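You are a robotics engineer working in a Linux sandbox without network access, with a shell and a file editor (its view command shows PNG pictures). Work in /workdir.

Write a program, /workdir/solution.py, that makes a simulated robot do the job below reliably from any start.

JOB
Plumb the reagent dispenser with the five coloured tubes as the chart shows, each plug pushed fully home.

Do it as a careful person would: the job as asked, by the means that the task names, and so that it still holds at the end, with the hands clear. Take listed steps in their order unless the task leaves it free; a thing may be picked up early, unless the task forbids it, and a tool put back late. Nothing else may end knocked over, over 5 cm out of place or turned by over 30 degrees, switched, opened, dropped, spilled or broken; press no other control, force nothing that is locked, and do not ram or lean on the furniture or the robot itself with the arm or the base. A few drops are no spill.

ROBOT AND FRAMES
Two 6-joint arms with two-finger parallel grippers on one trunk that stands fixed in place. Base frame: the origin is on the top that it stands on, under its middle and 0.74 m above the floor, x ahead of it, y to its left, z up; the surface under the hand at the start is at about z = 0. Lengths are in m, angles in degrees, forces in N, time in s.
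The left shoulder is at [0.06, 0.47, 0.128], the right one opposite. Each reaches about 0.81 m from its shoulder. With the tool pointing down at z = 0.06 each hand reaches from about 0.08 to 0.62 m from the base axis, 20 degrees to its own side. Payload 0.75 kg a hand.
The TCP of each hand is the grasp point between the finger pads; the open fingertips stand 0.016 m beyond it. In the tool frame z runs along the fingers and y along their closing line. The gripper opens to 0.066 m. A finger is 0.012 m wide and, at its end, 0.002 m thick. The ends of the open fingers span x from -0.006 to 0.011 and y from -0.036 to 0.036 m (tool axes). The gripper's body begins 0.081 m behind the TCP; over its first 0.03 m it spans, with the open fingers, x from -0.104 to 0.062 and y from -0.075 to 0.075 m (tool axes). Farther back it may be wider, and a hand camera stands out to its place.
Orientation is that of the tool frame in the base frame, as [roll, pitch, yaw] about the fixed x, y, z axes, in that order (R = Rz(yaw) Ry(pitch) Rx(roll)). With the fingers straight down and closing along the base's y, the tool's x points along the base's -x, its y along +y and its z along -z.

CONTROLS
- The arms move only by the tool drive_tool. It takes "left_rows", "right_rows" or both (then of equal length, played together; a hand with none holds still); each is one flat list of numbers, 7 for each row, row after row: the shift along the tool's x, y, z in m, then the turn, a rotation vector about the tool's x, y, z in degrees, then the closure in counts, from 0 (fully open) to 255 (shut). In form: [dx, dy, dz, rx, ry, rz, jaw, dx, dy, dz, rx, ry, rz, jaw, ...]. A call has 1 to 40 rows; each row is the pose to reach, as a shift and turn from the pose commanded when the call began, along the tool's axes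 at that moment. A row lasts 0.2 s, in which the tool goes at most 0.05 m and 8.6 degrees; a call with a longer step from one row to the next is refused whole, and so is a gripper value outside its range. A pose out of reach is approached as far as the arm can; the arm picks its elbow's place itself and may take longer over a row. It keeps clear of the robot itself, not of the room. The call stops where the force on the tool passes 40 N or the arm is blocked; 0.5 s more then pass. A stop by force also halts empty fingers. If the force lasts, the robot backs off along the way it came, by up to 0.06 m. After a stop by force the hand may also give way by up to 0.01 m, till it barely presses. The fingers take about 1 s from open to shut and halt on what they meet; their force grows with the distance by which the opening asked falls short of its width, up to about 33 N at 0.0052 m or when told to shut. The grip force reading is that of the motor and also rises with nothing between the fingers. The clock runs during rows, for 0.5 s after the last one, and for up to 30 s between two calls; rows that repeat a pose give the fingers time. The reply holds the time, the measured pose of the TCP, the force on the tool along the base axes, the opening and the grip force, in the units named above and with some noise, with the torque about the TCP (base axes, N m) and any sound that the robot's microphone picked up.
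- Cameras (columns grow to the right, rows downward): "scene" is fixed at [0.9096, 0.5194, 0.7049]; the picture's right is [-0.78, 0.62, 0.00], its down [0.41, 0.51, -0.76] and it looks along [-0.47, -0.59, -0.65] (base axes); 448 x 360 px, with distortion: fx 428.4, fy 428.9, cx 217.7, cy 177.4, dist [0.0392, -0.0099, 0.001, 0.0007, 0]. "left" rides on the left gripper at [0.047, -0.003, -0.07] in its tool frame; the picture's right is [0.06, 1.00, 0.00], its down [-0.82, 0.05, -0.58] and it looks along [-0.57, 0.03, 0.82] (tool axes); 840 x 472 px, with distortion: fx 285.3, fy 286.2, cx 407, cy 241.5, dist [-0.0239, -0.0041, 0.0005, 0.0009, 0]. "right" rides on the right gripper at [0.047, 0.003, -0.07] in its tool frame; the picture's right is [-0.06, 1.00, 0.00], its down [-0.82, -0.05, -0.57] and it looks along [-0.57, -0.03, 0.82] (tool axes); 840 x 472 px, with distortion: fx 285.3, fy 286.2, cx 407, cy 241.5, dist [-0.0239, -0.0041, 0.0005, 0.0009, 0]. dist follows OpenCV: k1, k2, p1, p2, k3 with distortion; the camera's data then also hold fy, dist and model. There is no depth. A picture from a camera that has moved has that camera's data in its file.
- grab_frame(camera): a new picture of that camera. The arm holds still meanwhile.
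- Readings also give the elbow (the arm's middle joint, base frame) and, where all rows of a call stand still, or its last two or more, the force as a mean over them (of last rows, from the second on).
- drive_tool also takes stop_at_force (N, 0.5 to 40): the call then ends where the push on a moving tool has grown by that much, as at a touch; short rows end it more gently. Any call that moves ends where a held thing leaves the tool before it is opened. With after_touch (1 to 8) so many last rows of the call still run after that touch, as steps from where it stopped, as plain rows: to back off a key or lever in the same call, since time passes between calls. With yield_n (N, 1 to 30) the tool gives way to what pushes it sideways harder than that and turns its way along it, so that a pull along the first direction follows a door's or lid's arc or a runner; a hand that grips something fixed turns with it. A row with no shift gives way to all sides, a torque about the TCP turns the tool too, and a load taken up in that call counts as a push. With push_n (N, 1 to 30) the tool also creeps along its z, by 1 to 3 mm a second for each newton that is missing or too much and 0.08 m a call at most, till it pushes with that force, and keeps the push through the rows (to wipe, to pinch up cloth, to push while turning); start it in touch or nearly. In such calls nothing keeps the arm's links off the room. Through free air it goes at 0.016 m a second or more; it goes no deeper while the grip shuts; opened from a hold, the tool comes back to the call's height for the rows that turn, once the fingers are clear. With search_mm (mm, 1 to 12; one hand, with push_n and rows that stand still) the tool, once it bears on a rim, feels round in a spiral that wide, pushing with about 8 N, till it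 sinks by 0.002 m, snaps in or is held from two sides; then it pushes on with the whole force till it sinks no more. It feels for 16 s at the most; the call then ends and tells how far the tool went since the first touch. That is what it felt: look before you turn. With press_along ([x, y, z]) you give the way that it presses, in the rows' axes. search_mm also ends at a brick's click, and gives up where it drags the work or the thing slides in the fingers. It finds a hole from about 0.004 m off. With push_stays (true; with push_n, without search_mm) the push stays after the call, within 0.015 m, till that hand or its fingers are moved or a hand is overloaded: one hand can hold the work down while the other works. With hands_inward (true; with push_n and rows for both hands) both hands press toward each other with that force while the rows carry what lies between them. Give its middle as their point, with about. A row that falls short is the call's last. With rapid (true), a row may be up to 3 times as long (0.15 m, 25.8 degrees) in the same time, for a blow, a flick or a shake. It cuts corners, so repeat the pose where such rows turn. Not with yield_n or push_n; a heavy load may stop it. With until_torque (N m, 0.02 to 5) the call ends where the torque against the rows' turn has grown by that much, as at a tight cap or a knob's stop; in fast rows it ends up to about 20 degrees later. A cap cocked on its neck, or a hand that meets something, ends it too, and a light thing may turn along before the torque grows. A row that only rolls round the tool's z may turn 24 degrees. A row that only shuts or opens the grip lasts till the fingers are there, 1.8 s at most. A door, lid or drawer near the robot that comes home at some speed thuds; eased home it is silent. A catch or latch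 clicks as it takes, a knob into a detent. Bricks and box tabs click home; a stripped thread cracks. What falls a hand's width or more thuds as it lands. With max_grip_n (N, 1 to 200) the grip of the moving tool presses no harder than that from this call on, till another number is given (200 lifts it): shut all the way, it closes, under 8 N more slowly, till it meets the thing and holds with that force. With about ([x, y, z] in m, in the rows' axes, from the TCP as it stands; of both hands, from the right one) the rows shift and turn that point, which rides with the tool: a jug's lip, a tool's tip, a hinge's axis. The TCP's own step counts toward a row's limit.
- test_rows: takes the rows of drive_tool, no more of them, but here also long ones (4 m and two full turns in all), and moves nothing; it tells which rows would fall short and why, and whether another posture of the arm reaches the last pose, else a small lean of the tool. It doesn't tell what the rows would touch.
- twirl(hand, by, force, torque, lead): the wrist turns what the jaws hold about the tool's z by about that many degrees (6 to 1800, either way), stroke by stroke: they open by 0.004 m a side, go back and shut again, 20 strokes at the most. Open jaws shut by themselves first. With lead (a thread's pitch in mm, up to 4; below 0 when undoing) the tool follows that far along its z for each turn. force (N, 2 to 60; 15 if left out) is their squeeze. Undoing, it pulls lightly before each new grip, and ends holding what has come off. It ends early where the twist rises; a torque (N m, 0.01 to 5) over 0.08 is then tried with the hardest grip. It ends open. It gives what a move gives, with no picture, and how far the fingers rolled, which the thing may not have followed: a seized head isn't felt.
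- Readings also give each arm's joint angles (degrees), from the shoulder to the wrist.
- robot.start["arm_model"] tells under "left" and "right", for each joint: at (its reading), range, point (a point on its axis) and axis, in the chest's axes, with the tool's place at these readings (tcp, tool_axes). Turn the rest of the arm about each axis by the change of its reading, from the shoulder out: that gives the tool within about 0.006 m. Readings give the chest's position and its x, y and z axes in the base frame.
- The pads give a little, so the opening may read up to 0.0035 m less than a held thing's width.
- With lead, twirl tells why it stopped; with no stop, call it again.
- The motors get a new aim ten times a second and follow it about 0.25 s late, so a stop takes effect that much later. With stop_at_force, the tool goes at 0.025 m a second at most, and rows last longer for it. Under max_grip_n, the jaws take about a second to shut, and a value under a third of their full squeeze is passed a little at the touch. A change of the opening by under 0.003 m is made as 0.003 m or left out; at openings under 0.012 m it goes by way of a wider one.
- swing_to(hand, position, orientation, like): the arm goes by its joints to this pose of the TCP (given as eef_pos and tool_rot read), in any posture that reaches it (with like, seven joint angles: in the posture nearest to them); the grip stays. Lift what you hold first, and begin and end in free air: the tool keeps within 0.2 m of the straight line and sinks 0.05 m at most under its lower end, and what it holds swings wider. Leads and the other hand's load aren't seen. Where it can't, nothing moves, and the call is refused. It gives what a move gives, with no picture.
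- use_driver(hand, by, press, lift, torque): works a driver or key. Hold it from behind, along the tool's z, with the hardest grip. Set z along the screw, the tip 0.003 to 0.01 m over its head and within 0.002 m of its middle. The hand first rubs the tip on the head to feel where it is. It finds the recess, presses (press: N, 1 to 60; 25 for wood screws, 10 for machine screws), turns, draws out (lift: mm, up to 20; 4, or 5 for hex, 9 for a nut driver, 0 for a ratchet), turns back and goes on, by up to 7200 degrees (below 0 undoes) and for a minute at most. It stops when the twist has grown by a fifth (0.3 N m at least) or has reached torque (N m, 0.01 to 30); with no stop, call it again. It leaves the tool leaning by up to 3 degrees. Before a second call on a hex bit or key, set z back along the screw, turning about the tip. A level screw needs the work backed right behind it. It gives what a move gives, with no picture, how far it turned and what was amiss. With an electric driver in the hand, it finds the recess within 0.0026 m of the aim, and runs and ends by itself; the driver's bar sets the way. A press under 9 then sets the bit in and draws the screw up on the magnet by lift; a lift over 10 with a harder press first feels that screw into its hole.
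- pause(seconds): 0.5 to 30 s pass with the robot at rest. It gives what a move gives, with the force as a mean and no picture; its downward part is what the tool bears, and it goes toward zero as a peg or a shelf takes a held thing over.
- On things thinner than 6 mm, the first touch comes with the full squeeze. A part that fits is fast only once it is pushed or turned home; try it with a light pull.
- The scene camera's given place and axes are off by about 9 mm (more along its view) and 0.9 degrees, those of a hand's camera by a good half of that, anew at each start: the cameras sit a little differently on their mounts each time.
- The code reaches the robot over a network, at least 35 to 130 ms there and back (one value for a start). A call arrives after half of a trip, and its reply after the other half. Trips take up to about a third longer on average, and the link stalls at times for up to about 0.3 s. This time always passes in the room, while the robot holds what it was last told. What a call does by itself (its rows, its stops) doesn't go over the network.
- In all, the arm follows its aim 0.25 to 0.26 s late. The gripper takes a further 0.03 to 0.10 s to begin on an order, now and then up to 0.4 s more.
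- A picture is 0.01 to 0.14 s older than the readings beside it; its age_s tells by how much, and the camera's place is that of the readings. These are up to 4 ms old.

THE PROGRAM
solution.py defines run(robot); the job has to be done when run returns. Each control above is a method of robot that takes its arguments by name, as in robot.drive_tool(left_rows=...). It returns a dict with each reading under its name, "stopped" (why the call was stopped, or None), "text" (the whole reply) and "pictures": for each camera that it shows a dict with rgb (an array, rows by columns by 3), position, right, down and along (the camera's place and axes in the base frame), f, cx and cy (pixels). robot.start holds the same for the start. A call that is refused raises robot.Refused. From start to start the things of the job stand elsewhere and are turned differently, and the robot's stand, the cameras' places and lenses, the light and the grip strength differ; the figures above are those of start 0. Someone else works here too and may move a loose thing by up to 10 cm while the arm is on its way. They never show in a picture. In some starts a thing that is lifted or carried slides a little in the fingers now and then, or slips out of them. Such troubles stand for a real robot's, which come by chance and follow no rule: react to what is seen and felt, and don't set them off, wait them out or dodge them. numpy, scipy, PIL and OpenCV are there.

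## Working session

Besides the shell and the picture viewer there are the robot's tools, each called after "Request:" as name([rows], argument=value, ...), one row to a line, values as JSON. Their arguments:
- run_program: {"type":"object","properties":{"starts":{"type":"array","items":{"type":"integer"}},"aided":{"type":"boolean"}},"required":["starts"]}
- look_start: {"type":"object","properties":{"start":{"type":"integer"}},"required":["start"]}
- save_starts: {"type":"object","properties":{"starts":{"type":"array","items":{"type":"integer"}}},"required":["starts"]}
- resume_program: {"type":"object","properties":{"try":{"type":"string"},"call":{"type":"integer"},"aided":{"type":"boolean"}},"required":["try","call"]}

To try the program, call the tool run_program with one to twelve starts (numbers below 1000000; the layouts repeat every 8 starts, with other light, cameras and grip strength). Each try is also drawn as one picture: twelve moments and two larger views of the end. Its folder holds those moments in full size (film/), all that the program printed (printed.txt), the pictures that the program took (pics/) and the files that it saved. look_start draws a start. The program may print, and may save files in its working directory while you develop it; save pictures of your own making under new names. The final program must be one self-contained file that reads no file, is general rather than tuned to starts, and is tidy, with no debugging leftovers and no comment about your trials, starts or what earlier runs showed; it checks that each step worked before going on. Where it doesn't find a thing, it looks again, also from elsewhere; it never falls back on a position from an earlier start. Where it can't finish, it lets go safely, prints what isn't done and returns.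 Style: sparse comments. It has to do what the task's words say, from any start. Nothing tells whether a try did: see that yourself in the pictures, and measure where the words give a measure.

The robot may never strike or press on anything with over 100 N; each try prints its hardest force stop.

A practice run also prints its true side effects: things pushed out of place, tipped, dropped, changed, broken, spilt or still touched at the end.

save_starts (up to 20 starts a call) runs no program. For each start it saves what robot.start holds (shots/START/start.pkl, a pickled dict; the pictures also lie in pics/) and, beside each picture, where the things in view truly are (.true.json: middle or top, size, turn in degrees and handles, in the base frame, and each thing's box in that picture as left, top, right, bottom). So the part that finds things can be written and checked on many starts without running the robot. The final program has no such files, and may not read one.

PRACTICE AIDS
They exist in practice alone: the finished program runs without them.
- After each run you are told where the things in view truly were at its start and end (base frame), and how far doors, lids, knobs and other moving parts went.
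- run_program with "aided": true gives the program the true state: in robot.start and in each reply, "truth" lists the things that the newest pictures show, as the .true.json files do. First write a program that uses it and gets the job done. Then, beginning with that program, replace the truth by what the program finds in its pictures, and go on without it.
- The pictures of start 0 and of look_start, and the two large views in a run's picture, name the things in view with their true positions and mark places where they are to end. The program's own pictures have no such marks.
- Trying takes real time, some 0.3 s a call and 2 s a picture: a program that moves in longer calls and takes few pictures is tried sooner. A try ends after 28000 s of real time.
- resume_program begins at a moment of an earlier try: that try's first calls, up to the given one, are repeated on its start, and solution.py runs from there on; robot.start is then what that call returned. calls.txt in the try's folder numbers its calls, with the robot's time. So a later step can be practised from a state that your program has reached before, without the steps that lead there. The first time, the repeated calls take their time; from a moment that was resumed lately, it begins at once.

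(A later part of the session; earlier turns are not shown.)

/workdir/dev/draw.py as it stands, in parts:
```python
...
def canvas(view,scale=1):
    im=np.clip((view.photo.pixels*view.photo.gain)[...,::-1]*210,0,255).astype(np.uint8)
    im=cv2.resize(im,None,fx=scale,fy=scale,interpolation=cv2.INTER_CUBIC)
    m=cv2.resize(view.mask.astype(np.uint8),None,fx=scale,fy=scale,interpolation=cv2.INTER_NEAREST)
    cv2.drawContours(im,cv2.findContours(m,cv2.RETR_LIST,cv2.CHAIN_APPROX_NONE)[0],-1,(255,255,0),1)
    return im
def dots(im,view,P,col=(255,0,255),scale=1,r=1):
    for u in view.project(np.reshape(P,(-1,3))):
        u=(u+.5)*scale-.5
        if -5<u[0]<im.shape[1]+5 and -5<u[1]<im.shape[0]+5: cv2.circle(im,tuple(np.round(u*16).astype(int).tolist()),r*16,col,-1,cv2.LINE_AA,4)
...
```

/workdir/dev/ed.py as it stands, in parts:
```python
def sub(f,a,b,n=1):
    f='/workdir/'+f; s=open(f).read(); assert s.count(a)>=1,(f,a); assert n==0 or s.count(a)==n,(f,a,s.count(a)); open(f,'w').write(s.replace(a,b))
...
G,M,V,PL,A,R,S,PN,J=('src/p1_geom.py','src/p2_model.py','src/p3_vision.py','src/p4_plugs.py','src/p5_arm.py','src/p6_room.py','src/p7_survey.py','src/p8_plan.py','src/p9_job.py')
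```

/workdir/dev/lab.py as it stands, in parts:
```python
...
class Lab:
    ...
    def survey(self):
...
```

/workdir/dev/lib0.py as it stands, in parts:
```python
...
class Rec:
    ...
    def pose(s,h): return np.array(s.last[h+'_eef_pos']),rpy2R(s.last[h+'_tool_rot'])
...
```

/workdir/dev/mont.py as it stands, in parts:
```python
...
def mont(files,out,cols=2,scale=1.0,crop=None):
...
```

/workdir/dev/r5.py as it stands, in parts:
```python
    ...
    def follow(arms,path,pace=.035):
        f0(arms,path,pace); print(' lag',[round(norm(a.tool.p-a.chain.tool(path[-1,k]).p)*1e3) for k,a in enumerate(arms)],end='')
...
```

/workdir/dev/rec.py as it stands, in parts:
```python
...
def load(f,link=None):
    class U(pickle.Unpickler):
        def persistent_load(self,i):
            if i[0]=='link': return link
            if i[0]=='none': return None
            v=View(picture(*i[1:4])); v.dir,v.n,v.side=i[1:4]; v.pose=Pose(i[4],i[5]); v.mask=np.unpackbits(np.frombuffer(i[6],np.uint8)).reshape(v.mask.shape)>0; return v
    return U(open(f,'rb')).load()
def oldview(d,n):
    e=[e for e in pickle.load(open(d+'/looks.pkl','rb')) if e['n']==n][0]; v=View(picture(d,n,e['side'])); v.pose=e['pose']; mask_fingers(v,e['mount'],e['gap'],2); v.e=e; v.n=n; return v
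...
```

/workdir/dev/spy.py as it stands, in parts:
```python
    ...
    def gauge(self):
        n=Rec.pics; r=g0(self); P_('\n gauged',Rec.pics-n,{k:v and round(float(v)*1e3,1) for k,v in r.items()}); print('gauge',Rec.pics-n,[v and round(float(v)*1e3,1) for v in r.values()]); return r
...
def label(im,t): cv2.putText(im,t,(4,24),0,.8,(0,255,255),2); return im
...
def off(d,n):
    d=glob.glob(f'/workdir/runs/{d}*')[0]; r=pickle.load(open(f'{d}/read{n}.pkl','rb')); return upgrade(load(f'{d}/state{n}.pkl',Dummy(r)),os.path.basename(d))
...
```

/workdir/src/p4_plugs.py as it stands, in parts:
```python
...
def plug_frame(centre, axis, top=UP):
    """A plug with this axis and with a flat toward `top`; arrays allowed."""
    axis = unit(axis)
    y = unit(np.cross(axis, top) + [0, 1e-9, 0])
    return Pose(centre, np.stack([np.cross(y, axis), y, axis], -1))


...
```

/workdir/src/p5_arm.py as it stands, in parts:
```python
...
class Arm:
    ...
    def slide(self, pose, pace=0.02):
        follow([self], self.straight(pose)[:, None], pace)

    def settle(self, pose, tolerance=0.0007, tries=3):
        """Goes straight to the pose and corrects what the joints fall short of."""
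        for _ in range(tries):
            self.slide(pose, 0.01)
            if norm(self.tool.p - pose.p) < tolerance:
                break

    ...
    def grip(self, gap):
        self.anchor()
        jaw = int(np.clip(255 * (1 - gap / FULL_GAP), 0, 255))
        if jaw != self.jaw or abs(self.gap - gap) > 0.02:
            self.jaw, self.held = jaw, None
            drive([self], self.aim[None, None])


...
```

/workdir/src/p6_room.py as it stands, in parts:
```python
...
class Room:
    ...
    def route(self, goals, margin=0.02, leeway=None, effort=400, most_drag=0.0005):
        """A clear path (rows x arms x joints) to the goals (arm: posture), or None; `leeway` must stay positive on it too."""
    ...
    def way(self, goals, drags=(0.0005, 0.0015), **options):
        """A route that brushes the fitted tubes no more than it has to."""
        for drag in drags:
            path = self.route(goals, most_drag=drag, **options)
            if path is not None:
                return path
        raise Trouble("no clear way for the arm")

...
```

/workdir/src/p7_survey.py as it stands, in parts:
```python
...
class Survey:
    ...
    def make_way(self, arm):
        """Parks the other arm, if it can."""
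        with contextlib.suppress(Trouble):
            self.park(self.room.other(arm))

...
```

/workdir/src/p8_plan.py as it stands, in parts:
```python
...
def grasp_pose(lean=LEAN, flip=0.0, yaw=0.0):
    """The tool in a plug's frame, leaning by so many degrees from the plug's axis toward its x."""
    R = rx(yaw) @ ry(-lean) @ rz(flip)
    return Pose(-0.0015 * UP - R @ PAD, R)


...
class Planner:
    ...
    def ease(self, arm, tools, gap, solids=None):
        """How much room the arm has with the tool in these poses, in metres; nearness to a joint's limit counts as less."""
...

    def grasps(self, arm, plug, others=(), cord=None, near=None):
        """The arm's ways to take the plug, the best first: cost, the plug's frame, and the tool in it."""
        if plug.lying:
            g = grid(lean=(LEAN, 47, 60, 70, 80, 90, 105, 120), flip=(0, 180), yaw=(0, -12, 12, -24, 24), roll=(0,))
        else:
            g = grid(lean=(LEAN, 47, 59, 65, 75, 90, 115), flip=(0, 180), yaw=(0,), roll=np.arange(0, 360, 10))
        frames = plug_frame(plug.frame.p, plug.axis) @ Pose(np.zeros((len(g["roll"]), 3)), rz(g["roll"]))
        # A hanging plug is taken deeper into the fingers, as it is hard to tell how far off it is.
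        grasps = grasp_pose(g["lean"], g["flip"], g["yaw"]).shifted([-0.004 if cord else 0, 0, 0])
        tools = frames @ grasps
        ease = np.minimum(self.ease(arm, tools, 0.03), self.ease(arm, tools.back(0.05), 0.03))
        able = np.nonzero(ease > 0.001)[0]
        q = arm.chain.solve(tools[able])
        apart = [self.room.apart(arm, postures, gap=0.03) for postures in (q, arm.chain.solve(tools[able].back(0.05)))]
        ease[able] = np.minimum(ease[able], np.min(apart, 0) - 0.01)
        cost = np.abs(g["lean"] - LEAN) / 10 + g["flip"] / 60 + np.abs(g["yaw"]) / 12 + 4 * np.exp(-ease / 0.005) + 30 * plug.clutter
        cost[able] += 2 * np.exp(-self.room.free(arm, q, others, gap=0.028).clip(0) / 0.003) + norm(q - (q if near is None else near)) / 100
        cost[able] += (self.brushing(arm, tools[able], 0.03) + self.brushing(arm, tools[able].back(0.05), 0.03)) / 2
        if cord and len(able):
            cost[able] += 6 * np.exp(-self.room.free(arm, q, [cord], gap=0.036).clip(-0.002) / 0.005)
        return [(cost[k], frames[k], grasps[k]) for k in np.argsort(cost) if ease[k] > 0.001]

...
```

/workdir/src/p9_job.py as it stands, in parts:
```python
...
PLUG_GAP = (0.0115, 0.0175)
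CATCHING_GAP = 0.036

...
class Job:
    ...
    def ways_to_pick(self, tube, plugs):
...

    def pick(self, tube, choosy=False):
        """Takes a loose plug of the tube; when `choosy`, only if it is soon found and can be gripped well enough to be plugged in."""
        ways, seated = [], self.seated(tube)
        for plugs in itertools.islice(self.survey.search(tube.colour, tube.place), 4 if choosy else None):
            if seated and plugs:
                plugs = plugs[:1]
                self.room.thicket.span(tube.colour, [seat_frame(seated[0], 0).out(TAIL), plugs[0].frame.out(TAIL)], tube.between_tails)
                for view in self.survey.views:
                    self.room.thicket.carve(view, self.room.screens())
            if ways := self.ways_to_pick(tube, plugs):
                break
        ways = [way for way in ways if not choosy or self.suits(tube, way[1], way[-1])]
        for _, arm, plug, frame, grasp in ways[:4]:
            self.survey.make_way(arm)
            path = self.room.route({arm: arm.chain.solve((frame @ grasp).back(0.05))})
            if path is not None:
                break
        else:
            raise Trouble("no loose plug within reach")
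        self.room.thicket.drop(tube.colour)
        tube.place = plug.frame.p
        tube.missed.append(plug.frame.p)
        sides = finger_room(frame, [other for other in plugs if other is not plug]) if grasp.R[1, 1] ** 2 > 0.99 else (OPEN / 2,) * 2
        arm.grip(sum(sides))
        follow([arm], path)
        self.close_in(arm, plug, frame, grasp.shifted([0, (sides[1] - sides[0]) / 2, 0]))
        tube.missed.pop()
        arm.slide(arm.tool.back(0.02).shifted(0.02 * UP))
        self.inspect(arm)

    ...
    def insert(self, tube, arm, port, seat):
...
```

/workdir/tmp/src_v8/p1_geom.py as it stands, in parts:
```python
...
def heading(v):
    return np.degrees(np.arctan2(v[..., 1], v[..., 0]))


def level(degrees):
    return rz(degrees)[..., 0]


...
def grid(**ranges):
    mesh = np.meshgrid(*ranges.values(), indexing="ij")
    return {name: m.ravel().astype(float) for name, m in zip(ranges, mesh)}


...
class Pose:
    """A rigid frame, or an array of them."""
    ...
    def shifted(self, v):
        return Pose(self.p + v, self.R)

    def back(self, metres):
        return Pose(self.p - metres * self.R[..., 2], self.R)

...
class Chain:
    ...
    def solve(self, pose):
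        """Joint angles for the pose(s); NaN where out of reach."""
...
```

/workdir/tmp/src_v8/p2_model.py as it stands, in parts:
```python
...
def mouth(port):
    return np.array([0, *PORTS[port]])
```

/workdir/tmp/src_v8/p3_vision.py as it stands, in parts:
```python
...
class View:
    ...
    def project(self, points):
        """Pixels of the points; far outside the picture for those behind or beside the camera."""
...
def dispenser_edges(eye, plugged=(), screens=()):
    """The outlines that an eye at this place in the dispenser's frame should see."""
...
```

View /workdir/tmp/m.png

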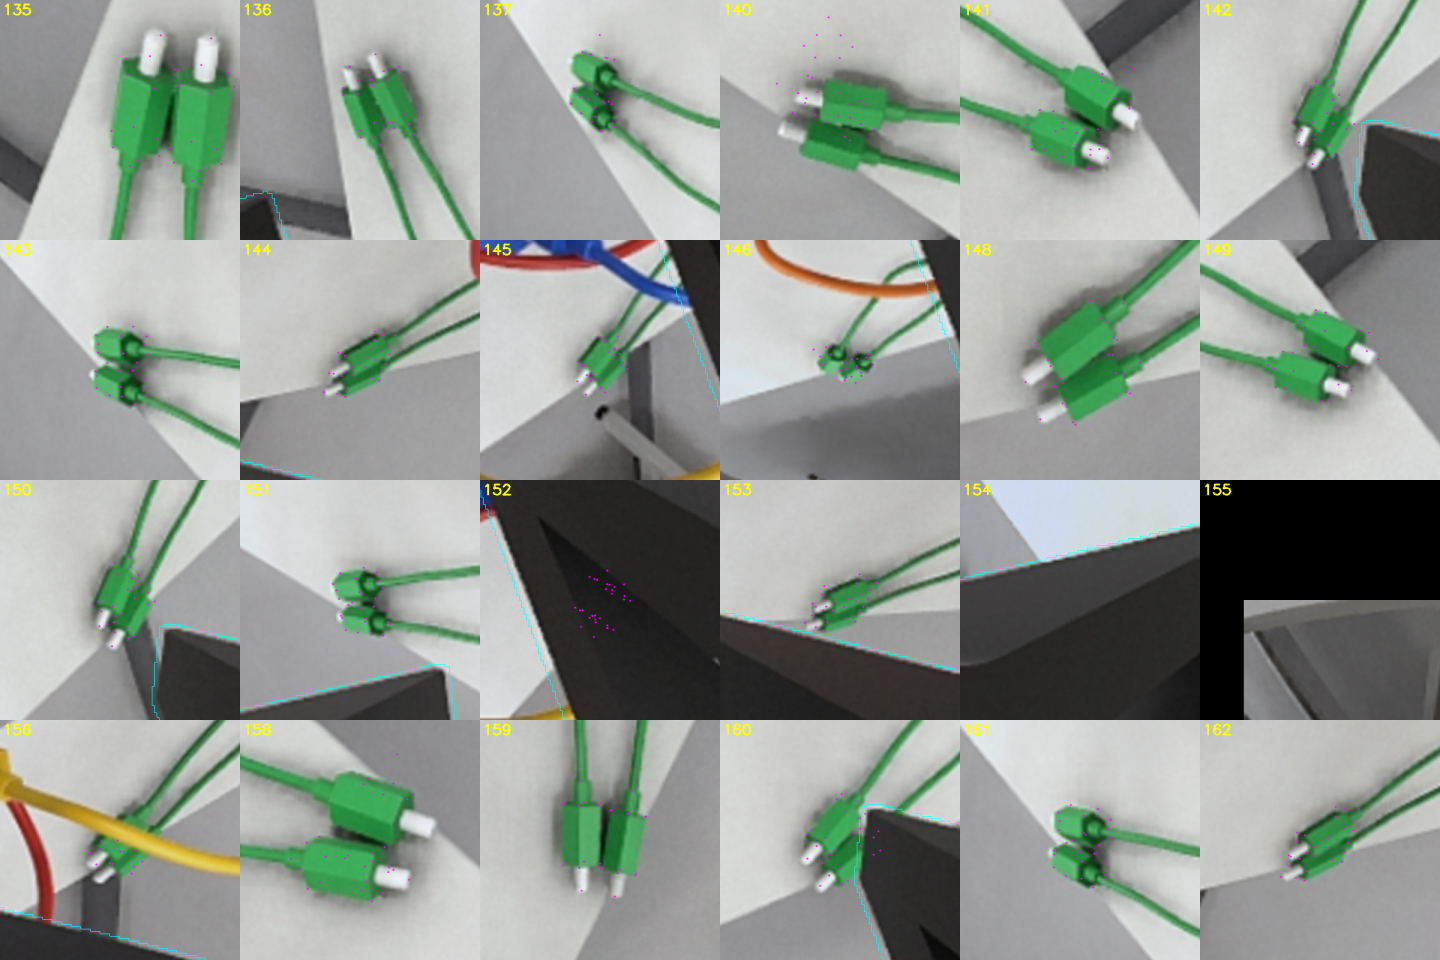

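```bash
cd /workdir/dev && cat > k25.py <<'E'
from spy import *
job=off('055_start72',569); job.room.thicket.cells={}; job.room.thicket.field=None; pl=job.planner
def able(P,h,leans,yaws):
    g=grid(lean=leans,flip=(0,180),yaw=yaws); tools=plug_frame(P,level(h))@grasp_pose(g['lean'],g['flip'],g['yaw'])
    return any((np.minimum(pl.ease(a,tools,.03),pl.ease(a,tools.back(.05),.03))>.001).any() for a in job.arms)
for name,leans,yaws in (('now',(53,47,60,70,80,90,105,120),(0,-12,12,-24,24)),('133',(53,47,60,70,80,90,105,120,133),(0,-12,12,-24,24)),('133+36',(53,47,60,70,80,90,105,120,133),(0,-12,12,-24,24,-36,36)),('+40/140',(53,47,40,60,70,80,90,105,120,133,140),(0,-12,12,-24,24,-36,36))):
    print(name)
    for x in (.17,.2,.22,.24,.26):
        print(x,[sum(not able(np.array([x,y,.007]),h,leans,yaws) for h in range(0,360,20)) for y in (-.4,-.3,-.2,-.1,-.05,0,.05,.1,.2,.3)])
E
python k25.py
```

```text
now
0.17 [0, 0, 0, 0, 0, 5, 7, 4, 0, 0]
0.2 [0, 0, 0, 0, 4, 7, 14, 5, 0, 0]
0.22 [0, 0, 0, 2, 6, 14, 14, 6, 0, 0]
0.24 [0, 0, 0, 4, 9, 15, 14, 8, 0, 0]
0.26 [0, 0, 0, 5, 13, 18, 15, 9, 2, 0]
133
0.17 [0, 0, 0, 0, 0, 4, 0, 4, 0, 0]
0.2 [0, 0, 0, 0, 4, 4, 10, 4, 0, 0]
0.22 [0, 0, 0, 2, 5, 10, 10, 4, 0, 0]
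0.24 [0, 0, 0, 4, 8, 15, 10, 8, 0, 0]
0.26 [0, 0, 0, 4, 8, 18, 12, 8, 2, 0]
133+36
0.17 [0, 0, 0, 0, 0, 0, 0, 0, 0, 0]
0.2 [0, 0, 0, 0, 0, 4, 6, 1, 0, 0]
0.22 [0, 0, 0, 0, 2, 6, 6, 4, 0, 0]
0.24 [0, 0, 0, 0, 4, 13, 8, 4, 0, 0]
0.26 [0, 0, 0, 2, 4, 18, 8, 6, 0, 0]
+40/140
0.17 [0, 0, 0, 0, 0, 0, 0, 0, 0, 0]
0.2 [0, 0, 0, 0, 0, 4, 1, 1, 0, 0]
0.22 [0, 0, 0, 0, 1, 6, 6, 4, 0, 0]
0.24 [0, 0, 0, 0, 4, 10, 8, 4, 0, 0]
0.26 [0, 0, 0, 2, 4, 18, 8, 6, 0, 0]
```

```bash
cd /workdir && python - <<'E'
import sys; sys.path.insert(0,'/workdir/dev')
from ed import *
sub(PN,'def grasps(self, arm, plug, others=(), cord=None, near=None):','def grasps(self, arm, plug, others=(), cord=None, near=None, yaws=(0, -12, 12, -24, 24)):')
sub(PN,'flip=(0, 180), yaw=(0, -12, 12, -24, 24), roll=(0,))','flip=(0, 180), yaw=yaws, roll=(0,))')
sub(J,'''            if ways := self.ways_to_pick(tube, plugs):
                break
''','''            if ways := self.ways_to_pick(tube, plugs):
                break
            if not choosy and any(self.fetch(tube, plug) for plug in plugs if plug.lying and plug.frame.p[0] > 0.15):
                return
''')
sub(J,'''    def pick(self, tube, choosy=False):''','''    def fetch(self, tube, plug):
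        """Draws in a plug that lies too far out for a proper grasp, pinching it whichever way a hand can; tells whether one could."""
        ways = [(cost, arm, frame @ grasp) for arm in self.arms for cost, frame, grasp in self.planner.grasps(arm, plug, yaws=np.arange(-180, 180, 12))]
        for _, arm, tool in sorted(ways, key=lambda way: way[0])[:4]:
            self.survey.make_way(arm)
            path = self.room.route({arm: arm.chain.solve(tool.back(0.05))})
            if path is not None:
                arm.grip(WIDE)
                follow([arm], path)
                arm.settle(tool, 0.002, 2)
                arm.grip(0)
                tube.place = plug.frame.p - [0.07, 0, 0]
                arm.slide(tool.shifted([-0.07, 0, 0.003]), 0.01)
                arm.grip(WIDE)
                arm.slide(arm.tool.back(0.05))
                return True
        return False

    def pick(self, tube, choosy=False):''')
sub(J,'CATCHING_GAP = 0.036','CATCHING_GAP, WIDE = 0.036, 0.05')
E
cat dev/r5.py; cat tmp/var.py; cat stub.sh; cat dev/full.py; sed -n 1,221p src/p3_vision.py
```

```text
from spy import *
def run(robot):
    shot=int(os.getcwd().split('start')[1])
    patch(robot,'/workdir/runs/041_start56/start.pkl',0); spy()
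    job=Job(robot); room=job.room; Rec.F=frame_of(shot)
    for a in job.arms: a.stand_in(Pose(Rec.F)); a.jaw=int(np.clip(255*(1-a.gap/FULL_GAP),0,255)) if a.reading('finger_force')<20 else 255
    ims=[]
    def pic(t,c='right'): ims.append(label(robot.grab_frame(camera=c)['pictures'][c]['rgb'][::-1,::-1,::-1].copy(),t))
    f0=core.follow
    def follow(arms,path,pace=.035):
        f0(arms,path,pace); print(' lag',[round(norm(a.tool.p-a.chain.tool(path[-1,k]).p)*1e3) for k,a in enumerate(arms)],end='')
    core.follow=follow
    left,right=job.arms
    exec(open('/workdir/tmp/var.py').read(),{**globals(),**locals()})
    s=robot.grab_frame(camera='scene')['pictures']['scene']['rgb'][20:260,50:448,::-1]; ims.append(cv2.resize(s,(840,472),interpolation=cv2.INTER_CUBIC))
    mont.mont(ims,'/workdir/tmp/m.png',3,.6)
room.plugged={p:'red' for p in PORTS}
right.slide(right.tool.back(.035),.012); pic('back')
right.grip=lambda gap: None
job.withdraw(right); pic('out')
printf "import sys\nsys.path.insert(0,'/workdir/dev')\nfrom ${1:-full} import run\n" > /workdir/solution.py
from spy import *
def run(robot):
    fresh(robot)
    try: core.run(robot)
    except Exception: print('CAP' if Rec.calls>=Rec.cap else traceback.format_exc()[-900:])
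    finish()


# ---------------------------------------------------------------- pictures

HUES = {"red": (2, 10), "orange": (24, 10), "yellow": (46, 11), "green": (134, 28), "blue": (222, 8), "pump": (208, 10)}
WHITE, CHROMA, SHADE = "white", "chroma", "shade"


class Photo:
    """A picture's pixels, with the gains that even out its brightness and colour cast."""

    def __init__(self, rgb):
        self.pixels, self.gain = np.array(rgb, np.uint8), np.ones(3, np.float32)
        pixels = cv2.GaussianBlur(np.float32(self.pixels), (0, 0), 0.6)[::4, ::4].reshape(-1, 3)
        value = pixels.mean(1)
        grey = (value > 70) & (pixels.max(1) < 250) & (np.ptp(pixels, axis=1) < 0.25 * value)
        if grey.sum() > 200:
            self.gain /= np.median(pixels[grey] / value[grey, None], 0)
        self.gain /= max(np.percentile(value, 90), 120)


@functools.lru_cache(4)
def planes(photo):
    """The red, green and blue of a photo, and its hue."""
    rgb = cv2.GaussianBlur(photo.pixels * photo.gain, (0, 0), 0.6)
    return (*cv2.split(rgb), cv2.extractChannel(cv2.cvtColor(rgb, cv2.COLOR_RGB2HSV), 0))


@functools.lru_cache(72)
def layer_of(photo, name):
    r, g, b, hue = planes(photo)
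    least, most = np.minimum(np.minimum(r, g), b), np.maximum(np.maximum(r, g), b)
    if name in (WHITE, CHROMA):
        return least if name == WHITE else most - least
    if name == SHADE:
        return 0.7 * np.log(most + 0.1)
    middle, width = HUES[name.split()[0]]
    if name.endswith("tint"):
        return sum(plane * float(1.225 * np.cos(np.radians(middle - own))) for plane, own in ((r, 0), (g, 120), (b, 240)))
    off = 180 - np.abs(180 - np.abs(hue - middle))
    return np.clip(np.clip(2.5 - 2 * off / width, 0, 1) * (most - least) / (most + 0.08) / (0.4 if name == "pump" else 0.55), 0, 1.3)


class View:
    """One picture with its camera; `mask` is true where the robot's own fingers are in the way."""

    def __init__(self, picture):
        self.pose = Pose(picture["position"], orthonormal(np.array([picture[k] for k in ("right", "down", "along")]).T))
        self.focal = np.array([picture["f"], picture.get("fy", picture["f"])], float)
        self.centre = np.array([picture["cx"], picture["cy"]], float)
        self.dist = np.array(picture.get("dist", np.zeros(5)), float)
        self.photo = Photo(picture["rgb"])
        self.mask = np.zeros(self.photo.pixels.shape[:2], bool)

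    def at(self, pose):
        other = copy.copy(self)
        other.pose = pose
        return other

    def layer(self, name):
        return layer_of(self.photo, name)

    def gaps(self, colour):
        """For each pixel, how far it is to the nearest one of this colour."""
        return cv2.distanceTransform((self.layer(colour) < 0.35).astype(np.uint8), cv2.DIST_L2, 5)

    def depth(self, points):
        return self.pose.into(points)[..., 2]

    def project(self, points):
        """Pixels of the points; far outside the picture for those behind or beside the camera."""
        p = self.pose.into(points)
        xy = p[..., :2] / np.maximum(p[..., 2:], 1e-4)
        x, y = xy[..., 0], xy[..., 1]
        k1, k2, p1, p2, k3 = self.dist
        r = np.minimum(x * x + y * y, 4.0)
        radial = 1 + r * (k1 + r * (k2 + r * k3))
        near = r < 4
        uv = np.stack([x * radial + near * (2 * p1 * x * y + p2 * (r + 2 * x * x)),
                       y * radial + near * (p1 * (r + 2 * y * y) + 2 * p2 * x * y)], -1)
        return np.where(p[..., 2:] > 1e-3, uv * self.focal + self.centre, -1e4).clip(-1e4, 1e4)

    def rays(self, uv):
        uv = np.asarray(uv, float)
        matrix = np.array([[self.focal[0], 0, self.centre[0]], [0, self.focal[1], self.centre[1]], [0, 0, 1]])
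        xy = cv2.undistortPoints(uv.reshape(-1, 1, 2), matrix, self.dist).reshape(uv.shape)
        return unit(np.concatenate([xy, np.ones(xy.shape[:-1] + (1,))], -1)) @ self.pose.R.T

    def on_level(self, uv, z):
        rays = self.rays(uv)
        return self.pose.p + rays * (z - self.pose.p[2]) / np.minimum(rays[..., 2:], -1e-3)

    def shows(self, uv, margin=2):
        height, width = self.mask.shape
        u, v = np.round(uv[..., 0]).astype(int), np.round(uv[..., 1]).astype(int)
        inside = (u >= margin) & (u < width - margin) & (v >= margin) & (v < height - margin)
        return inside & ~self.mask[v.clip(0, height - 1), u.clip(0, width - 1)]

    def pixel_rates(self, points, normals, pivot):
        """How far the points move along their picture normals, per shift and turn about the pivot."""
        p = self.pose.into(points)
        n = normals * self.focal / p[:, 2:]
        pull = np.c_[n, -np.sum(n * p[:, :2], 1) / p[:, 2]] @ self.pose.R.T
        return np.c_[pull, np.cross(points - pivot, pull)]


def sample(image, uv):
    flat = np.asarray(uv, np.float32).reshape(-1, 2)
    values = ndimage.map_coordinates(image, flat.T[::-1], order=1, mode="nearest")
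    return values.reshape(np.shape(uv)[:-1])


class Edges:
    """Points on model outlines; `sign` tells whether the picture's `layer` rises (1), falls (-1) or does either (0) toward `inside`."""

    def __init__(self, points, tangents, inside, layer, sign, weight=1.0):
        self.points, self.tangents, self.layer, self.sign, self.weight = points, tangents, layer, sign, weight
        self.inside = np.broadcast_to(inside, points.shape)

    def only(self, keep):
        return Edges(self.points[keep], self.tangents[keep], self.inside[keep], self.layer, self.sign, self.weight)

    def placed(self, frame):
        return Edges(frame.out(self.points), self.tangents @ frame.R.T, frame.out(self.inside), self.layer, self.sign, self.weight)

    def measure(self, view, reach):
        """Points, outward picture normals, pixel offsets of the nearest good edge, and weights (0 where none)."""
        uv = view.project(self.points)
        along = unit(view.project(self.points + 1e-4 * self.tangents) - uv)
        normal = np.c_[along[:, 1], -along[:, 0]]
        inward = view.project(self.points + 1e-4 * unit(self.inside - self.points)) - uv
        normal *= np.where(np.sum(normal * inward, 1) > 0, -1, 1)[:, None]
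        keep = view.shows(uv, 3) & view.shows(uv + 3 * normal) & view.shows(uv - 3 * normal)
        points, uv, along, normal = self.points[keep], uv[keep], along[keep], normal[keep]
        if not len(points):
            return points, normal, np.zeros(0), np.zeros(0)
        steps = np.arange(-np.ceil(reach) - 2, np.ceil(reach) + 2.1, 0.5)
        line = uv[:, None] + steps[:, None] * normal[:, None]
        profile = sum(sample(view.layer(self.layer), line + t * along[:, None]) for t in (-1, 0, 1)) / 3
        slope, steps = profile[:, :-4] - profile[:, 4:], steps[2:-2]
        slope = self.sign * slope if self.sign else np.abs(slope)
        peak = (slope[:, 1:-1] >= slope[:, :-2]) & (slope[:, 1:-1] > slope[:, 2:])
        score = peak * slope[:, 1:-1].clip(0, 0.3) * np.exp(-0.5 * (steps[1:-1] / reach) ** 2)
        best, row = score.argmax(1) + 1, np.arange(len(points))
        before, top, after = (slope[row, best + k] for k in (-1, 0, 1))
        offset = steps[best] + 0.25 * ((before - after) / np.minimum(before - 2 * top + after, -1e-6)).clip(-1, 1)
        weight = (score.max(1) > 0) * np.clip((top - 0.035) / 0.12, 0, 1)
        return points, normal, offset, weight * self.weight


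def circle(centre, radius, count):
    out = level(np.arange(count) * 360 / count)
    return np.asarray(centre) + radius * out, np.cross(UP, out), out


def post_outline(post, eye, count, whole_top=False):
    top, tangents, out = circle(np.r_[post.xy, post.z[1]], post.radius, count)
    bottom = top - UP * np.ptp(post.z)
    facing = np.sum(out * (eye - top), 1) > 0
    use_top = whole_top | (facing != (eye[2] > post.z[1]))
    use_bottom = facing != (eye[2] < post.z[0])
    middle = np.r_[post.xy, post.z.mean()]
    points, directions = [top[use_top], bottom[use_bottom]], [tangents[use_top], tangents[use_bottom]]
    inside = [np.tile(np.r_[post.xy, post.z[1]] if whole_top else middle, (use_top.sum(), 1)), np.tile(middle, (use_bottom.sum(), 1))]
    away = eye - middle
    if norm(away[:2]) > 2 * post.radius and abs(away[2]) < 1.5 * norm(away[:2]):
        spread = np.degrees(np.arccos(post.radius / norm(away[:2])))
        sides = middle + post.radius * level(heading(away) + np.array([-spread, spread]))
        sides = (sides[:, None] + np.ptp(post.z) * np.array([-0.25, 0, 0.25])[:, None] * UP).reshape(-1, 3)
        points, directions, inside = points + [sides], directions + [np.tile(UP, (6, 1))], inside + [np.tile(middle, (6, 1))]
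    return np.vstack(points), np.vstack(directions), np.vstack(inside)


def box_outline(box, eye, spacing, lowest=0.012):
    ends = np.array([box.lo, box.hi])
    facing = np.array([eye < box.lo, eye > box.hi])
    points, tangents = [np.zeros((0, 3))], [np.zeros((0, 3))]
    for k, a, b in itertools.product(range(3), (0, 1), (0, 1)):
        i, j = (k + 1) % 3, (k + 2) % 3
        if facing[a, i] != facing[b, j]:
            line = np.zeros((max(int((box.hi[k] - box.lo[k]) / spacing), 2), 3))
            line[:, k] = np.linspace(box.lo[k] + 0.004, box.hi[k] - 0.004, len(line))
            line[:, i], line[:, j] = ends[a, i], ends[b, j]
            points.append(line[line[:, 2] > lowest])
            tangents.append(np.tile(np.eye(3)[k], (len(points[-1]), 1)))
    return np.vstack(points), np.vstack(tangents), ends.mean(0)


def dispenser_edges(eye, plugged=(), screens=()):
    """The outlines that an eye at this place in the dispenser's frame should see."""
    groups = [Edges(*box_outline(block, eye, 0.005), WHITE, -1, 0.5) for block in (VALVE, PUMP)]
    groups += [Edges(*post_outline(cap, eye, 28), CHROMA, 1, 0.4) for cap in CAPS]
    for name, collar in zip(PORTS, COLLARS):
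        top = np.r_[collar.xy, collar.z[1]]
        groups.append(Edges(*post_outline(collar, eye, 24, whole_top=True), WHITE, 1))
        if name not in plugged and eye[2] > top[2] + 0.1 * norm(eye - top):
            groups.append(Edges(*circle(top, BORE_RADIUS, 12)[:2], top, WHITE, -1))
    screens = DISPENSER[1:] + list(screens) + [Post((0, PORTS[port][0]), BODY_RADIUS, PORTS[port][1] + np.array([0, 0.025])) for port in plugged]
    return [g.only(~hidden_by(screens, eye, g.points)) for g in merged(groups)]


def merged(groups):
    kinds = {}
    for g in groups:
        kinds.setdefault((g.layer, g.sign, g.weight), []).append(g)
    return [Edges(*(np.vstack([getattr(g, k) for g in same]) for k in ("points", "tangents", "inside")), *kind)
            for kind, same in kinds.items()]


class Fit:
    """A fitted frame with its information matrix, the count and the share of its outline's points that were found,
    and how closely and clearly they match."""

    def __init__(self, frame, info, found, share, match):
        self.frame, self.info, self.found, self.share, self.match = frame, info, found, share, match

    def as_camera(self, pose):
        """The same fit, as the pose that a camera truly has if the frame is taken to be in its place."""
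        return Fit(self.frame.inverse() @ pose, self.info, self.found, self.share, self.match)
```

```bash
cd /workdir && sed -n 268,345p src/p3_vision.py; cat dev/k20.py; cat dev/k21.py
```

```text
@functools.lru_cache(240)
def mark_map(photo, name, blur):
    """By how many percent each pixel speaks for a mark of this kind within about `blur` pixels."""
    white = layer_of(photo, WHITE)
    if name.endswith("ink"):
        made = np.max([layer_of(photo, colour) for colour in COLOURS if name in ("ink", f"{colour} ink")], 0).clip(0, 1)
        made = made * np.clip((cv2.blur(white, (25, 25)) - 0.2) / 0.15, 0, 1)
        made, blur = cv2.dilate(made, np.ones((int(1.5 * blur) | 1,) * 2)) + 0.3, blur / 2
    elif name == "collar":
        made = np.clip((white - 0.4) / 0.3, 0, 1)
    elif name == "dark":
        made = np.clip((0.55 - white - 2 * layer_of(photo, CHROMA)) / 0.15, 0, 1)
    else:
        made = layer_of(photo, name).clip(0, 1)
    return np.round(100 * cv2.GaussianBlur(made, (0, 0), blur) - 35).astype(np.int8)


def mark_score(view, pixels, blur):
    """How well the marks match at these pixels (name: array of trials x marks x 2); unseen marks count as neutral."""
    total = 0
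    for name, uv in pixels.items():
        image = mark_map(view.photo, name, blur)
        u, v = (np.round(uv[..., k]).astype(int).clip(0, image.shape[1 - k] - 1) for k in (0, 1))
        total = total + np.sum(view.shows(uv) * image[v, u], -1) / 100
    return total


def seen_marks(eye):
    return {name: points[~hidden_by(DISPENSER, eye, points)] for name, points in dispenser_marks().items()}


def search_frame(views, marks, start, stages):
    """The upright frame near `start` whose marks match the pictures best, and its score."""
    centre, score = np.array([*start.p[:2], heading(start.R[:, 0])]), 0
    for metres, steps, degrees, turns, blur in stages:
        g = grid(x=np.linspace(-metres, metres, steps), y=np.linspace(-metres, metres, steps), yaw=np.linspace(-degrees, degrees, turns))
        trials = centre + np.c_[g["x"], g["y"], g["yaw"]]
        shifts, back = trials[:, None] * [1, 1, 0], np.swapaxes(rz(trials[:, 2]), 1, 2)
        score = sum(mark_score(view, {k: view.project(shifts + p @ back) for k, p in marks(view.pose.p - centre * [1, 1, 0]).items()}, blur)
                    for view in views)
        centre = trials[np.argmax(score)]
    return Pose(centre * [1, 1, 0], rz(centre[2])), score.max()


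def find_dispenser(view):
    return search_frame([view], seen_marks, Pose((0.3, 0, 0)), ((0.3, 41, 36, 19, 4), (0.016, 9, 5, 11, 1.5)))


def on_chart(across, up):
    g = grid(across=across, up=up)
    return CHART_FACE.out(np.c_[0 * g["up"], g["across"], g["up"]])


def chart_marks(_):
    marks = {f"{colour} ink": on_chart(KEY_ACROSS + np.array([-0.011, 0, 0.011]), [up]) for colour, up in zip(COLOURS, KEY_UP)}
    marks["ink"] = on_chart(DOTS_ACROSS, [DOTS_UP, DOTS_UP + 0.012])
    return marks


def find_chart(views, start, metres):
    """The chart's frame, searched for within so many metres of `start`, and its score."""
    stages = ((metres, int(metres / 0.006) | 1, 36, 13, 4), (0.018, 10, 8, 9, 2.5), (0.005, 6, 2, 5, 1))
    return search_frame(views, chart_marks, start, stages)


def read_chart(views, frame):
    """The two ports of each colour, from the dots over the ports' names; None unless all dots are legible."""
    dots = frame.out(on_chart(DOTS_ACROSS, DOTS_UP + np.array([-0.002, 0.002, 0.01, 0.018]))).reshape(len(PORTS), -1, 3)
    votes = np.zeros((len(PORTS), len(COLOURS)))
    for view in views:
        uv = view.project(dots)
        vivid = view.shows(uv) * ~hidden_by(DISPENSER, view.pose.p, dots) * np.clip(sample(view.layer(CHROMA), uv) / 0.1 - 1.5, 0, 1)
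        votes += np.array([np.mean(vivid * sample(view.layer(colour), uv), 1) for colour in COLOURS]).T
    wanted = {colour: [port for port, vote in zip(PORTS, votes) if vote[k] > 0.12 + 0.6 * vote.sum()] for k, colour in enumerate(COLOURS)}
    return wanted if all(len(ports) == 2 for ports in wanted.values()) else None


def sight_dispenser(view, metres, degrees, plugged=()):
from spy import *
import sys
G=pickle.load(open('/workdir/tmp/gauge.pkl','rb'))
G=[e for e in G if e['true']<4 and e['h'] is not None]
rows=[]
for e in G:
    v=oldview(e['d'],e['n']).at(Pose(e['p'],e['R'])); port=e['port']; col=e['col']; seat=seat_frame(port,heading(v.pose.p-mouth(port)))
    centres=seat.p+0.001*np.arange(10)[:,None]*UP; scores=plug_scores(v,col,centres,-UP[None]); out=[]
    z=lambda fr:(fr.p[2]-seat.p[2])*1e3
    for tilt in (1,3):
        F=refine_any_roll([v],col,Pose(centres[np.argmax(scores)],seat.R),(0.0003,0.0003,0.003),(tilt,tilt,20)).frame
        up=plug_frame(F.p,-UP,F.R[:,0])
        def top(fr,lo,hi,m=(.0003,.0003,.003)):
            axes=np.kron(np.eye(2),fr.R)
            return fit_frame([v],lambda eye:[g.only((g.points[:,2]<hi)&(g.points[:,2]>lo)) for g in plug_edges(eye,col,True)],fr,fr.p,axes@spread(m,.01)@axes.T,(2,2,1.5)).frame
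        out+=[z(F),z(top(F,-1,-.0108)),z(top(F,-1,-.0108,(2e-5,2e-5,.003))),z(top(F,-.0112,-.0108,(2e-5,2e-5,.003))),z(top(up,-1,-.0108))]
    rows.append([e['true'],list(PORTS).index(port),90-angle(v.pose.p-seat.p,UP),norm(v.pose.p-seat.p),*out])
np.save('/workdir/tmp/g.npy',rows)
import numpy as np
np.set_printoptions(precision=2,suppress=True,linewidth=190)
A=np.load('/workdir/tmp/g.npy'); H=A[A[:,0]==0]
for name,m in (('bottle',H[:,1]<3),('valve',(H[:,1]>=3)&(H[:,1]<7)),('pump',(H[:,1]>=7)&(H[:,1]<9)),('nozzle',H[:,1]==9)):
    print(name,m.sum(),'mean',H[m,4:].mean(0),'sd',H[m,4:].std(0))
for lo,hi in((-9,12),(12,17),(17,22),(22,27),(27,40)):
    m=(H[:,2]>=lo)&(H[:,2]<hi)&(H[:,1]<9); print(lo,hi,m.sum(),'mean',H[m,4:].mean(0),'sd',H[m,4:].std(0))
for t in (0,1,2,3):
    m=A[:,0]==t; print(t,m.sum(),'mean',A[m,4:].mean(0),'sd',A[m,4:].std(0))
for p in (50,90,97,99,100): print(p,np.percentile(H[:,4:],p,axis=0))
print(A[A[:,0]==2][:,1:])
```

```bash
cd /workdir && sed -n 345,410p src/p3_vision.py; cat dev/k18.py; grep -h " home nozzle" runs/05*/log.txt runs/04*/log.txt runs/03*/log.txt 2>/dev/null | sed 's/.* home/home/' | head -80
```

```text
def sight_dispenser(view, metres, degrees, plugged=()):
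    """The camera's pose as the dispenser shows it, given how far off the view's own pose may be."""
    eye, start = view.pose.p, Pose()
    if degrees > 1.2:
        marks = seen_marks(eye)
        for reach, blur in ((2 * degrees + np.degrees(metres / 0.2), 4), (1.5, 2)):
            g = grid(a=np.linspace(-reach, reach, 13), b=np.linspace(-reach, reach, 13), c=np.linspace(-1, 1, 5) * min(reach, 5),
                     d=np.linspace(-1, 1, 3) * metres * blur / 4)
            turns = turn(np.radians(np.c_[g["a"], g["b"], g["c"]]) @ view.pose.R.T)
            shifts = g["d"][:, None] * view.pose.R[:, 2]
            pixels = {k: view.project(eye + shifts[:, None] + (start.out(p) - eye) @ np.swapaxes(turns, 1, 2)) for k, p in marks.items()}
            best = np.argmax(mark_score(view, pixels, blur) - 0.01 * (g["a"] ** 2 + g["b"] ** 2 + g["c"] ** 2))
            start = Pose(eye + shifts[best], turns[best]) @ start.shifted(-eye)
    return fit_frame([view], lambda e: dispenser_edges(e, plugged), Pose(), eye, spread(metres, degrees), (8, 6, 4, 3, 2, 2), start).as_camera(view.pose)


def sight_port(view, port, plugged, screens):
    """The camera's pose as a nearby port and its surroundings show it."""
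    def outline(radius):
        return lambda eye: [g.only(norm(g.points - mouth(port)) < radius) for g in dispenser_edges(eye, plugged, screens)]

    rough = fit_frame([view], outline(1.0), Pose(), view.pose.p, spread(0.002, 0.5), (10, 8, 5, 3, 2)).frame
    return fit_frame([view], outline(0.028), rough, rough.out(mouth(port)), spread(0.0005, 0.05), (3, 2, 2)).as_camera(view.pose)


def finger_outline(gap, sign, upper=1.0, lower=1.0):
    """A finger's silhouette for its hand's camera: upper edge, tip and lower edge, as three pairs of points."""
    top, bottom, outside = np.array([[0.00753, 0.00067, 0.0172], [-0.00271, 0.00067, 0.0172], [0.00753, 0.00208, 0.0172]])
    lines = [(outside + upper * np.array([0.00815, 0.01931, -0.0422]), outside), (top, bottom),
             (bottom, bottom + lower * np.array([-0.01517, 0.00416, -0.0422]))]
    return (np.array(lines) + [0, gap / 2, 0]) * [1, sign, 1]


def finger_edges(gap):
    groups = []
    for sign in (-1, 1):
        for a, b in finger_outline(gap, sign):
            points = np.linspace(a, b, int(norm(b - a) / 0.0015) + 4)[2:-2]
            groups.append(Edges(points, np.tile(unit(b - a), (len(points), 1)), (0, sign * (gap / 2 + 0.003), 0), WHITE, -1))
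    return groups


def sight_fingers(views, gap):
    """The camera's pose in the tool's frame, from views that stand at its given one."""
    eye = views[0].pose
    edges = merged(finger_edges(gap))[0]
    inward = 0.0015 * unit(np.cross(edges.tangents, edges.points - eye.p))
    inward *= np.sign(np.sum(inward * (edges.inside - edges.points), 1))[:, None]
    light = cv2.GaussianBlur(np.max([view.layer(WHITE) for view in views], 0).clip(0, 0.5), (0, 0), 2)
    g = grid(x=np.arange(-14, 15, 2), y=np.arange(-14, 15, 2), z=np.arange(-24, 25, 3))
    shifts = 0.001 * np.c_[g["x"], g["y"], g["z"]] @ eye.R.T
    outer, inner = (sample(light, views[0].project(edges.points + s * inward + shifts[:, None])) for s in (-1, 1))
    starts = spaced(shifts[np.argsort(np.sum(1.5 * inner - outer, 1))[:300]], 0.005)[:10]
    fit = max((fit_frame(views, lambda _: finger_edges(gap), Pose(), eye.p, spread(0.008, 0.5), (8, 5, 3, 2, 2), Pose(start)) for start in starts),
              key=lambda trial: trial.match)
    fit.info /= len(views)
    return fit.as_camera(eye)


def mask_fingers(view, mount, gap, margin):
    mask = np.zeros(view.mask.shape, np.uint8)
    for sign in (-1, 1):
        line = view.at(mount).project(finger_outline(gap, sign, 1.2, 2.0).reshape(-1, 3))
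        far = line[0] + [sign * 1000, -100]
        cv2.fillPoly(mask, [np.round(np.vstack([far, line, [far[0], line[-1, 1]]])).astype(np.int32)], 1)
    view.mask = cv2.dilate(mask, cv2.getStructuringElement(cv2.MORPH_ELLIPSE, (2 * margin + 1,) * 2)) > 0
"""collects gauge views -> tmp/gauge.pkl"""
from spy import *
COL={'bottle A':'red','valve 2':'red','bottle B':'yellow','valve 3':'yellow','bottle C':'blue','valve 1':'blue','valve OUT':'green','pump IN':'green','pump OUT':'orange','nozzle':'orange'}
out=[]
for f in sorted(glob.glob('/workdir/runs/0[34]*/log.txt')):
    d=os.path.dirname(f); pl={}
    if not os.path.exists(d+'/looks.pkl'): continue
    L={e['n']:e for e in pickle.load(open(d+'/looks.pkl','rb'))}
    for m in re.finditer(r'home ((?:\w+ )+?)(\d+) (\S+) true \[([^\]]+)\] d(\d+) e(-?\d+)',open(f).read()):
        port,n=m[1].strip(),int(m[2]); t=float(m[4]); t=round(t+(0.6 if abs(t%1-.4)<.05 else 1)); pl[port]=COL[port]
        try: v=oldview(d,n)
        except Exception as e: print(d,n,repr(e)); continue
        fit=sight_port(v,port,pl,[])
        out.append(dict(d=d,n=n,port=port,col=COL[port],true=t,plugged=dict(pl),p=fit.frame.p,R=fit.frame.R,found=fit.found,h=standing_height(v.at(fit.frame),port,COL[port])))
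pickle.dump(out,open('/workdir/tmp/gauge.pkl','wb'))
for t in sorted({e['true'] for e in out}):
    v=np.array([e['h'] for e in out if e['true']==t and e['h'] is not None])*1e3; print(t,len(v),v.mean().round(2),v.std().round(2),v.min().round(1),v.max().round(1))
home nozzle 39 0.4 true [-1.0] d12 e22
home nozzle 30 0.7 true [-1.0] d12 e21
home nozzle 160 0.3 true [-1.0] d14 e23
home nozzle 33 0.4 true [0.0] d11 e-1
home nozzle 192 -3.4 true [0.0] d13 e24
home nozzle 35 0.8 true [-1.0] d11 e11
home nozzle 162 -3.6 true [-1.0] d14 e22
home nozzle 35 0.3 true [-1.0] d11 e7
home nozzle 169 1.5 true [1.0] d13 e30
home nozzle 170 2.3 true [1.0] d14 e9
home nozzle 171 2.0 true [1.0] d14 e17
home nozzle 181 2.1 true [1.0] d12 e19
home nozzle 182 0.4 true [-1.0] d12 e16
home nozzle 191 0.4 true [-1.0] d13 e17
home nozzle 40 0.3 true [-1.0] d13 e13
home nozzle 161 -4.0 true [-1.0] d16 e19
home nozzle 30 0.2 true [-1.0] d13 e16
home nozzle 151 0.6 true [-1.0] d17 e8
home nozzle 152 0.4 true [-1.0] d17 e16
home nozzle 153 0.4 true [-1.0] d16 e24
home nozzle 32 0.9 true [-1.0] d12 e15
home nozzle 33 1.2 true [-1.0] d12 e18
home nozzle 29 0.7 true [-1.0] d13 e19
home nozzle 158 0.5 true [-1.0] d15 e22
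home nozzle 30 1.5 true [-1.0] d13 e16
home nozzle 173 1.6 true [-1.0] d16 e27
home nozzle 174 1.3 true [-1.0] d15 e10
home nozzle 175 1.4 true [-1.0] d15 e20
home nozzle 32 0.8 true [-1.0] d12 e17
home nozzle 147 0.9 true [-1.0] d14 e23
home nozzle 35 0.9 true [-1.0] d12 e13
home nozzle 154 0.9 true [-1.0] d14 e11
home nozzle 30 1.0 true [-1.0] d12 e19
home nozzle 156 0.8 true [-1.0] d17 e19
home nozzle 47 0.3 true [-0.6] d13 e26
home nozzle 171 2.0 true [0.4] d12 e18
home nozzle 228 -2.4 true [0.4] d14 e10
home nozzle 391 -1.5 true [0.4] d15 e28
home nozzle 613 1.8 true [0.4] d13 e29
home nozzle 614 1.4 true [0.4] d12 e11
home nozzle 615 -2.4 true [0.4] d14 e29
home nozzle 55 0.2 true [-0.6] d12 e10
home nozzle 269 0.7 true [-0.6] d17 e28
home nozzle 390 -3.1 true [-0.6] d13 e20
home nozzle 472 1.4 true [-0.6] d14 e7
home nozzle 56 7.6 true [6.4] d12 e24
home nozzle 57 3.5 true [6.4] d14 e13
home nozzle 58 1.0 true [-0.6] d13 e15
home nozzle 29 -2.6 true [-0.6] d13 e18
home nozzle 215 0.9 true [-0.6] d14 e14
home nozzle 34 2.1 true [4.4] d13 e17
home nozzle 74 1.3 true [-0.6] d12 e20
home nozzle 36 7.2 true [5.4] d13 e23
home nozzle 37 7.4 true [5.4] d14 e17
home nozzle 38 -3.6 true [-0.6] d14 e13
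home nozzle 186 1.5 true [-0.6] d13 e6
home nozzle 27 0.8 true [-1.0] d13 e10
home nozzle 155 0.3 true [-1.0] d18 e10
home nozzle 29 1.0 true [-1.0] d12 e11
home nozzle 140 0.2 true [-1.0] d14 e22
home nozzle 28 0.8 true [-1.0] d13 e16
home nozzle 156 0.1 true [-1.0] d14 e28
home nozzle 31 0.7 true [-1.0] d12 e18
home nozzle 75 1.0 true [-1.0] d13 e17
home nozzle 152 1.1 true [-1.0] d14 e28
home nozzle 41 1.0 true [0.0] d13 e20
home nozzle 30 0.8 true [-1.0] d12 e17
home nozzle 149 0.4 true [-1.0] d15 e26
```

```bash
cd /workdir/dev && sed -i 's#runs/0\[34\]\*#runs/0[345]*#' k18.py && (time python k18.py) 2>&1 | tail -14 && cat > k26.py <<'E'
from spy import *
G=[e for e in pickle.load(open('/workdir/tmp/gauge.pkl','rb')) if e['port']=='nozzle']
bad=[e for e in G if e['h'] is not None and abs(e['h']*1e3-e['true'])>1.5]; good=[e for e in G if e not in bad]
print(len(G),len(bad)); ims=[]
for e in bad[:12]+good[:6]:
    v=oldview(e['d'],e['n']).at(Pose(e['p'],e['R'])); s=6; im=canvas(v,s)
    for g in dispenser_edges(v.pose.p,e['plugged']): dots(im,v,g.points,(0,255,0),s)
    u=(v.project(mouth('nozzle'))*s).astype(int); h=330
    c=cv2.copyMakeBorder(im,h,h,h,h,0)[u[1]:u[1]+2*h,u[0]:u[0]+2*h]
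    if v.pose.R[2,1]>0: c=c[::-1,::-1]
    ims.append(label(c.copy(),f"{e['d'][-2:]} {e['n']} h{e['h']*1e3:.1f} t{e['true']} hd{heading(v.pose.p-mouth('nozzle')):.0f}"))
mont.mont(ims,'/workdir/tmp/m.png',6,.45)
E
python k26.py
```

```text
0 523 0.1 0.42 -4.0 1.6
1 38 1.03 0.81 -3.4 2.1
2 17 1.86 0.43 0.7 2.5
3 4 2.66 0.49 2.0 3.2
5 5 5.28 0.32 4.9 5.8
6 2 6.88 0.16 6.7 7.0
7 2 6.96 0.03 6.9 7.0

real	2m22.958s
user	2m22.056s
sys	0m0.842s
68 4
```

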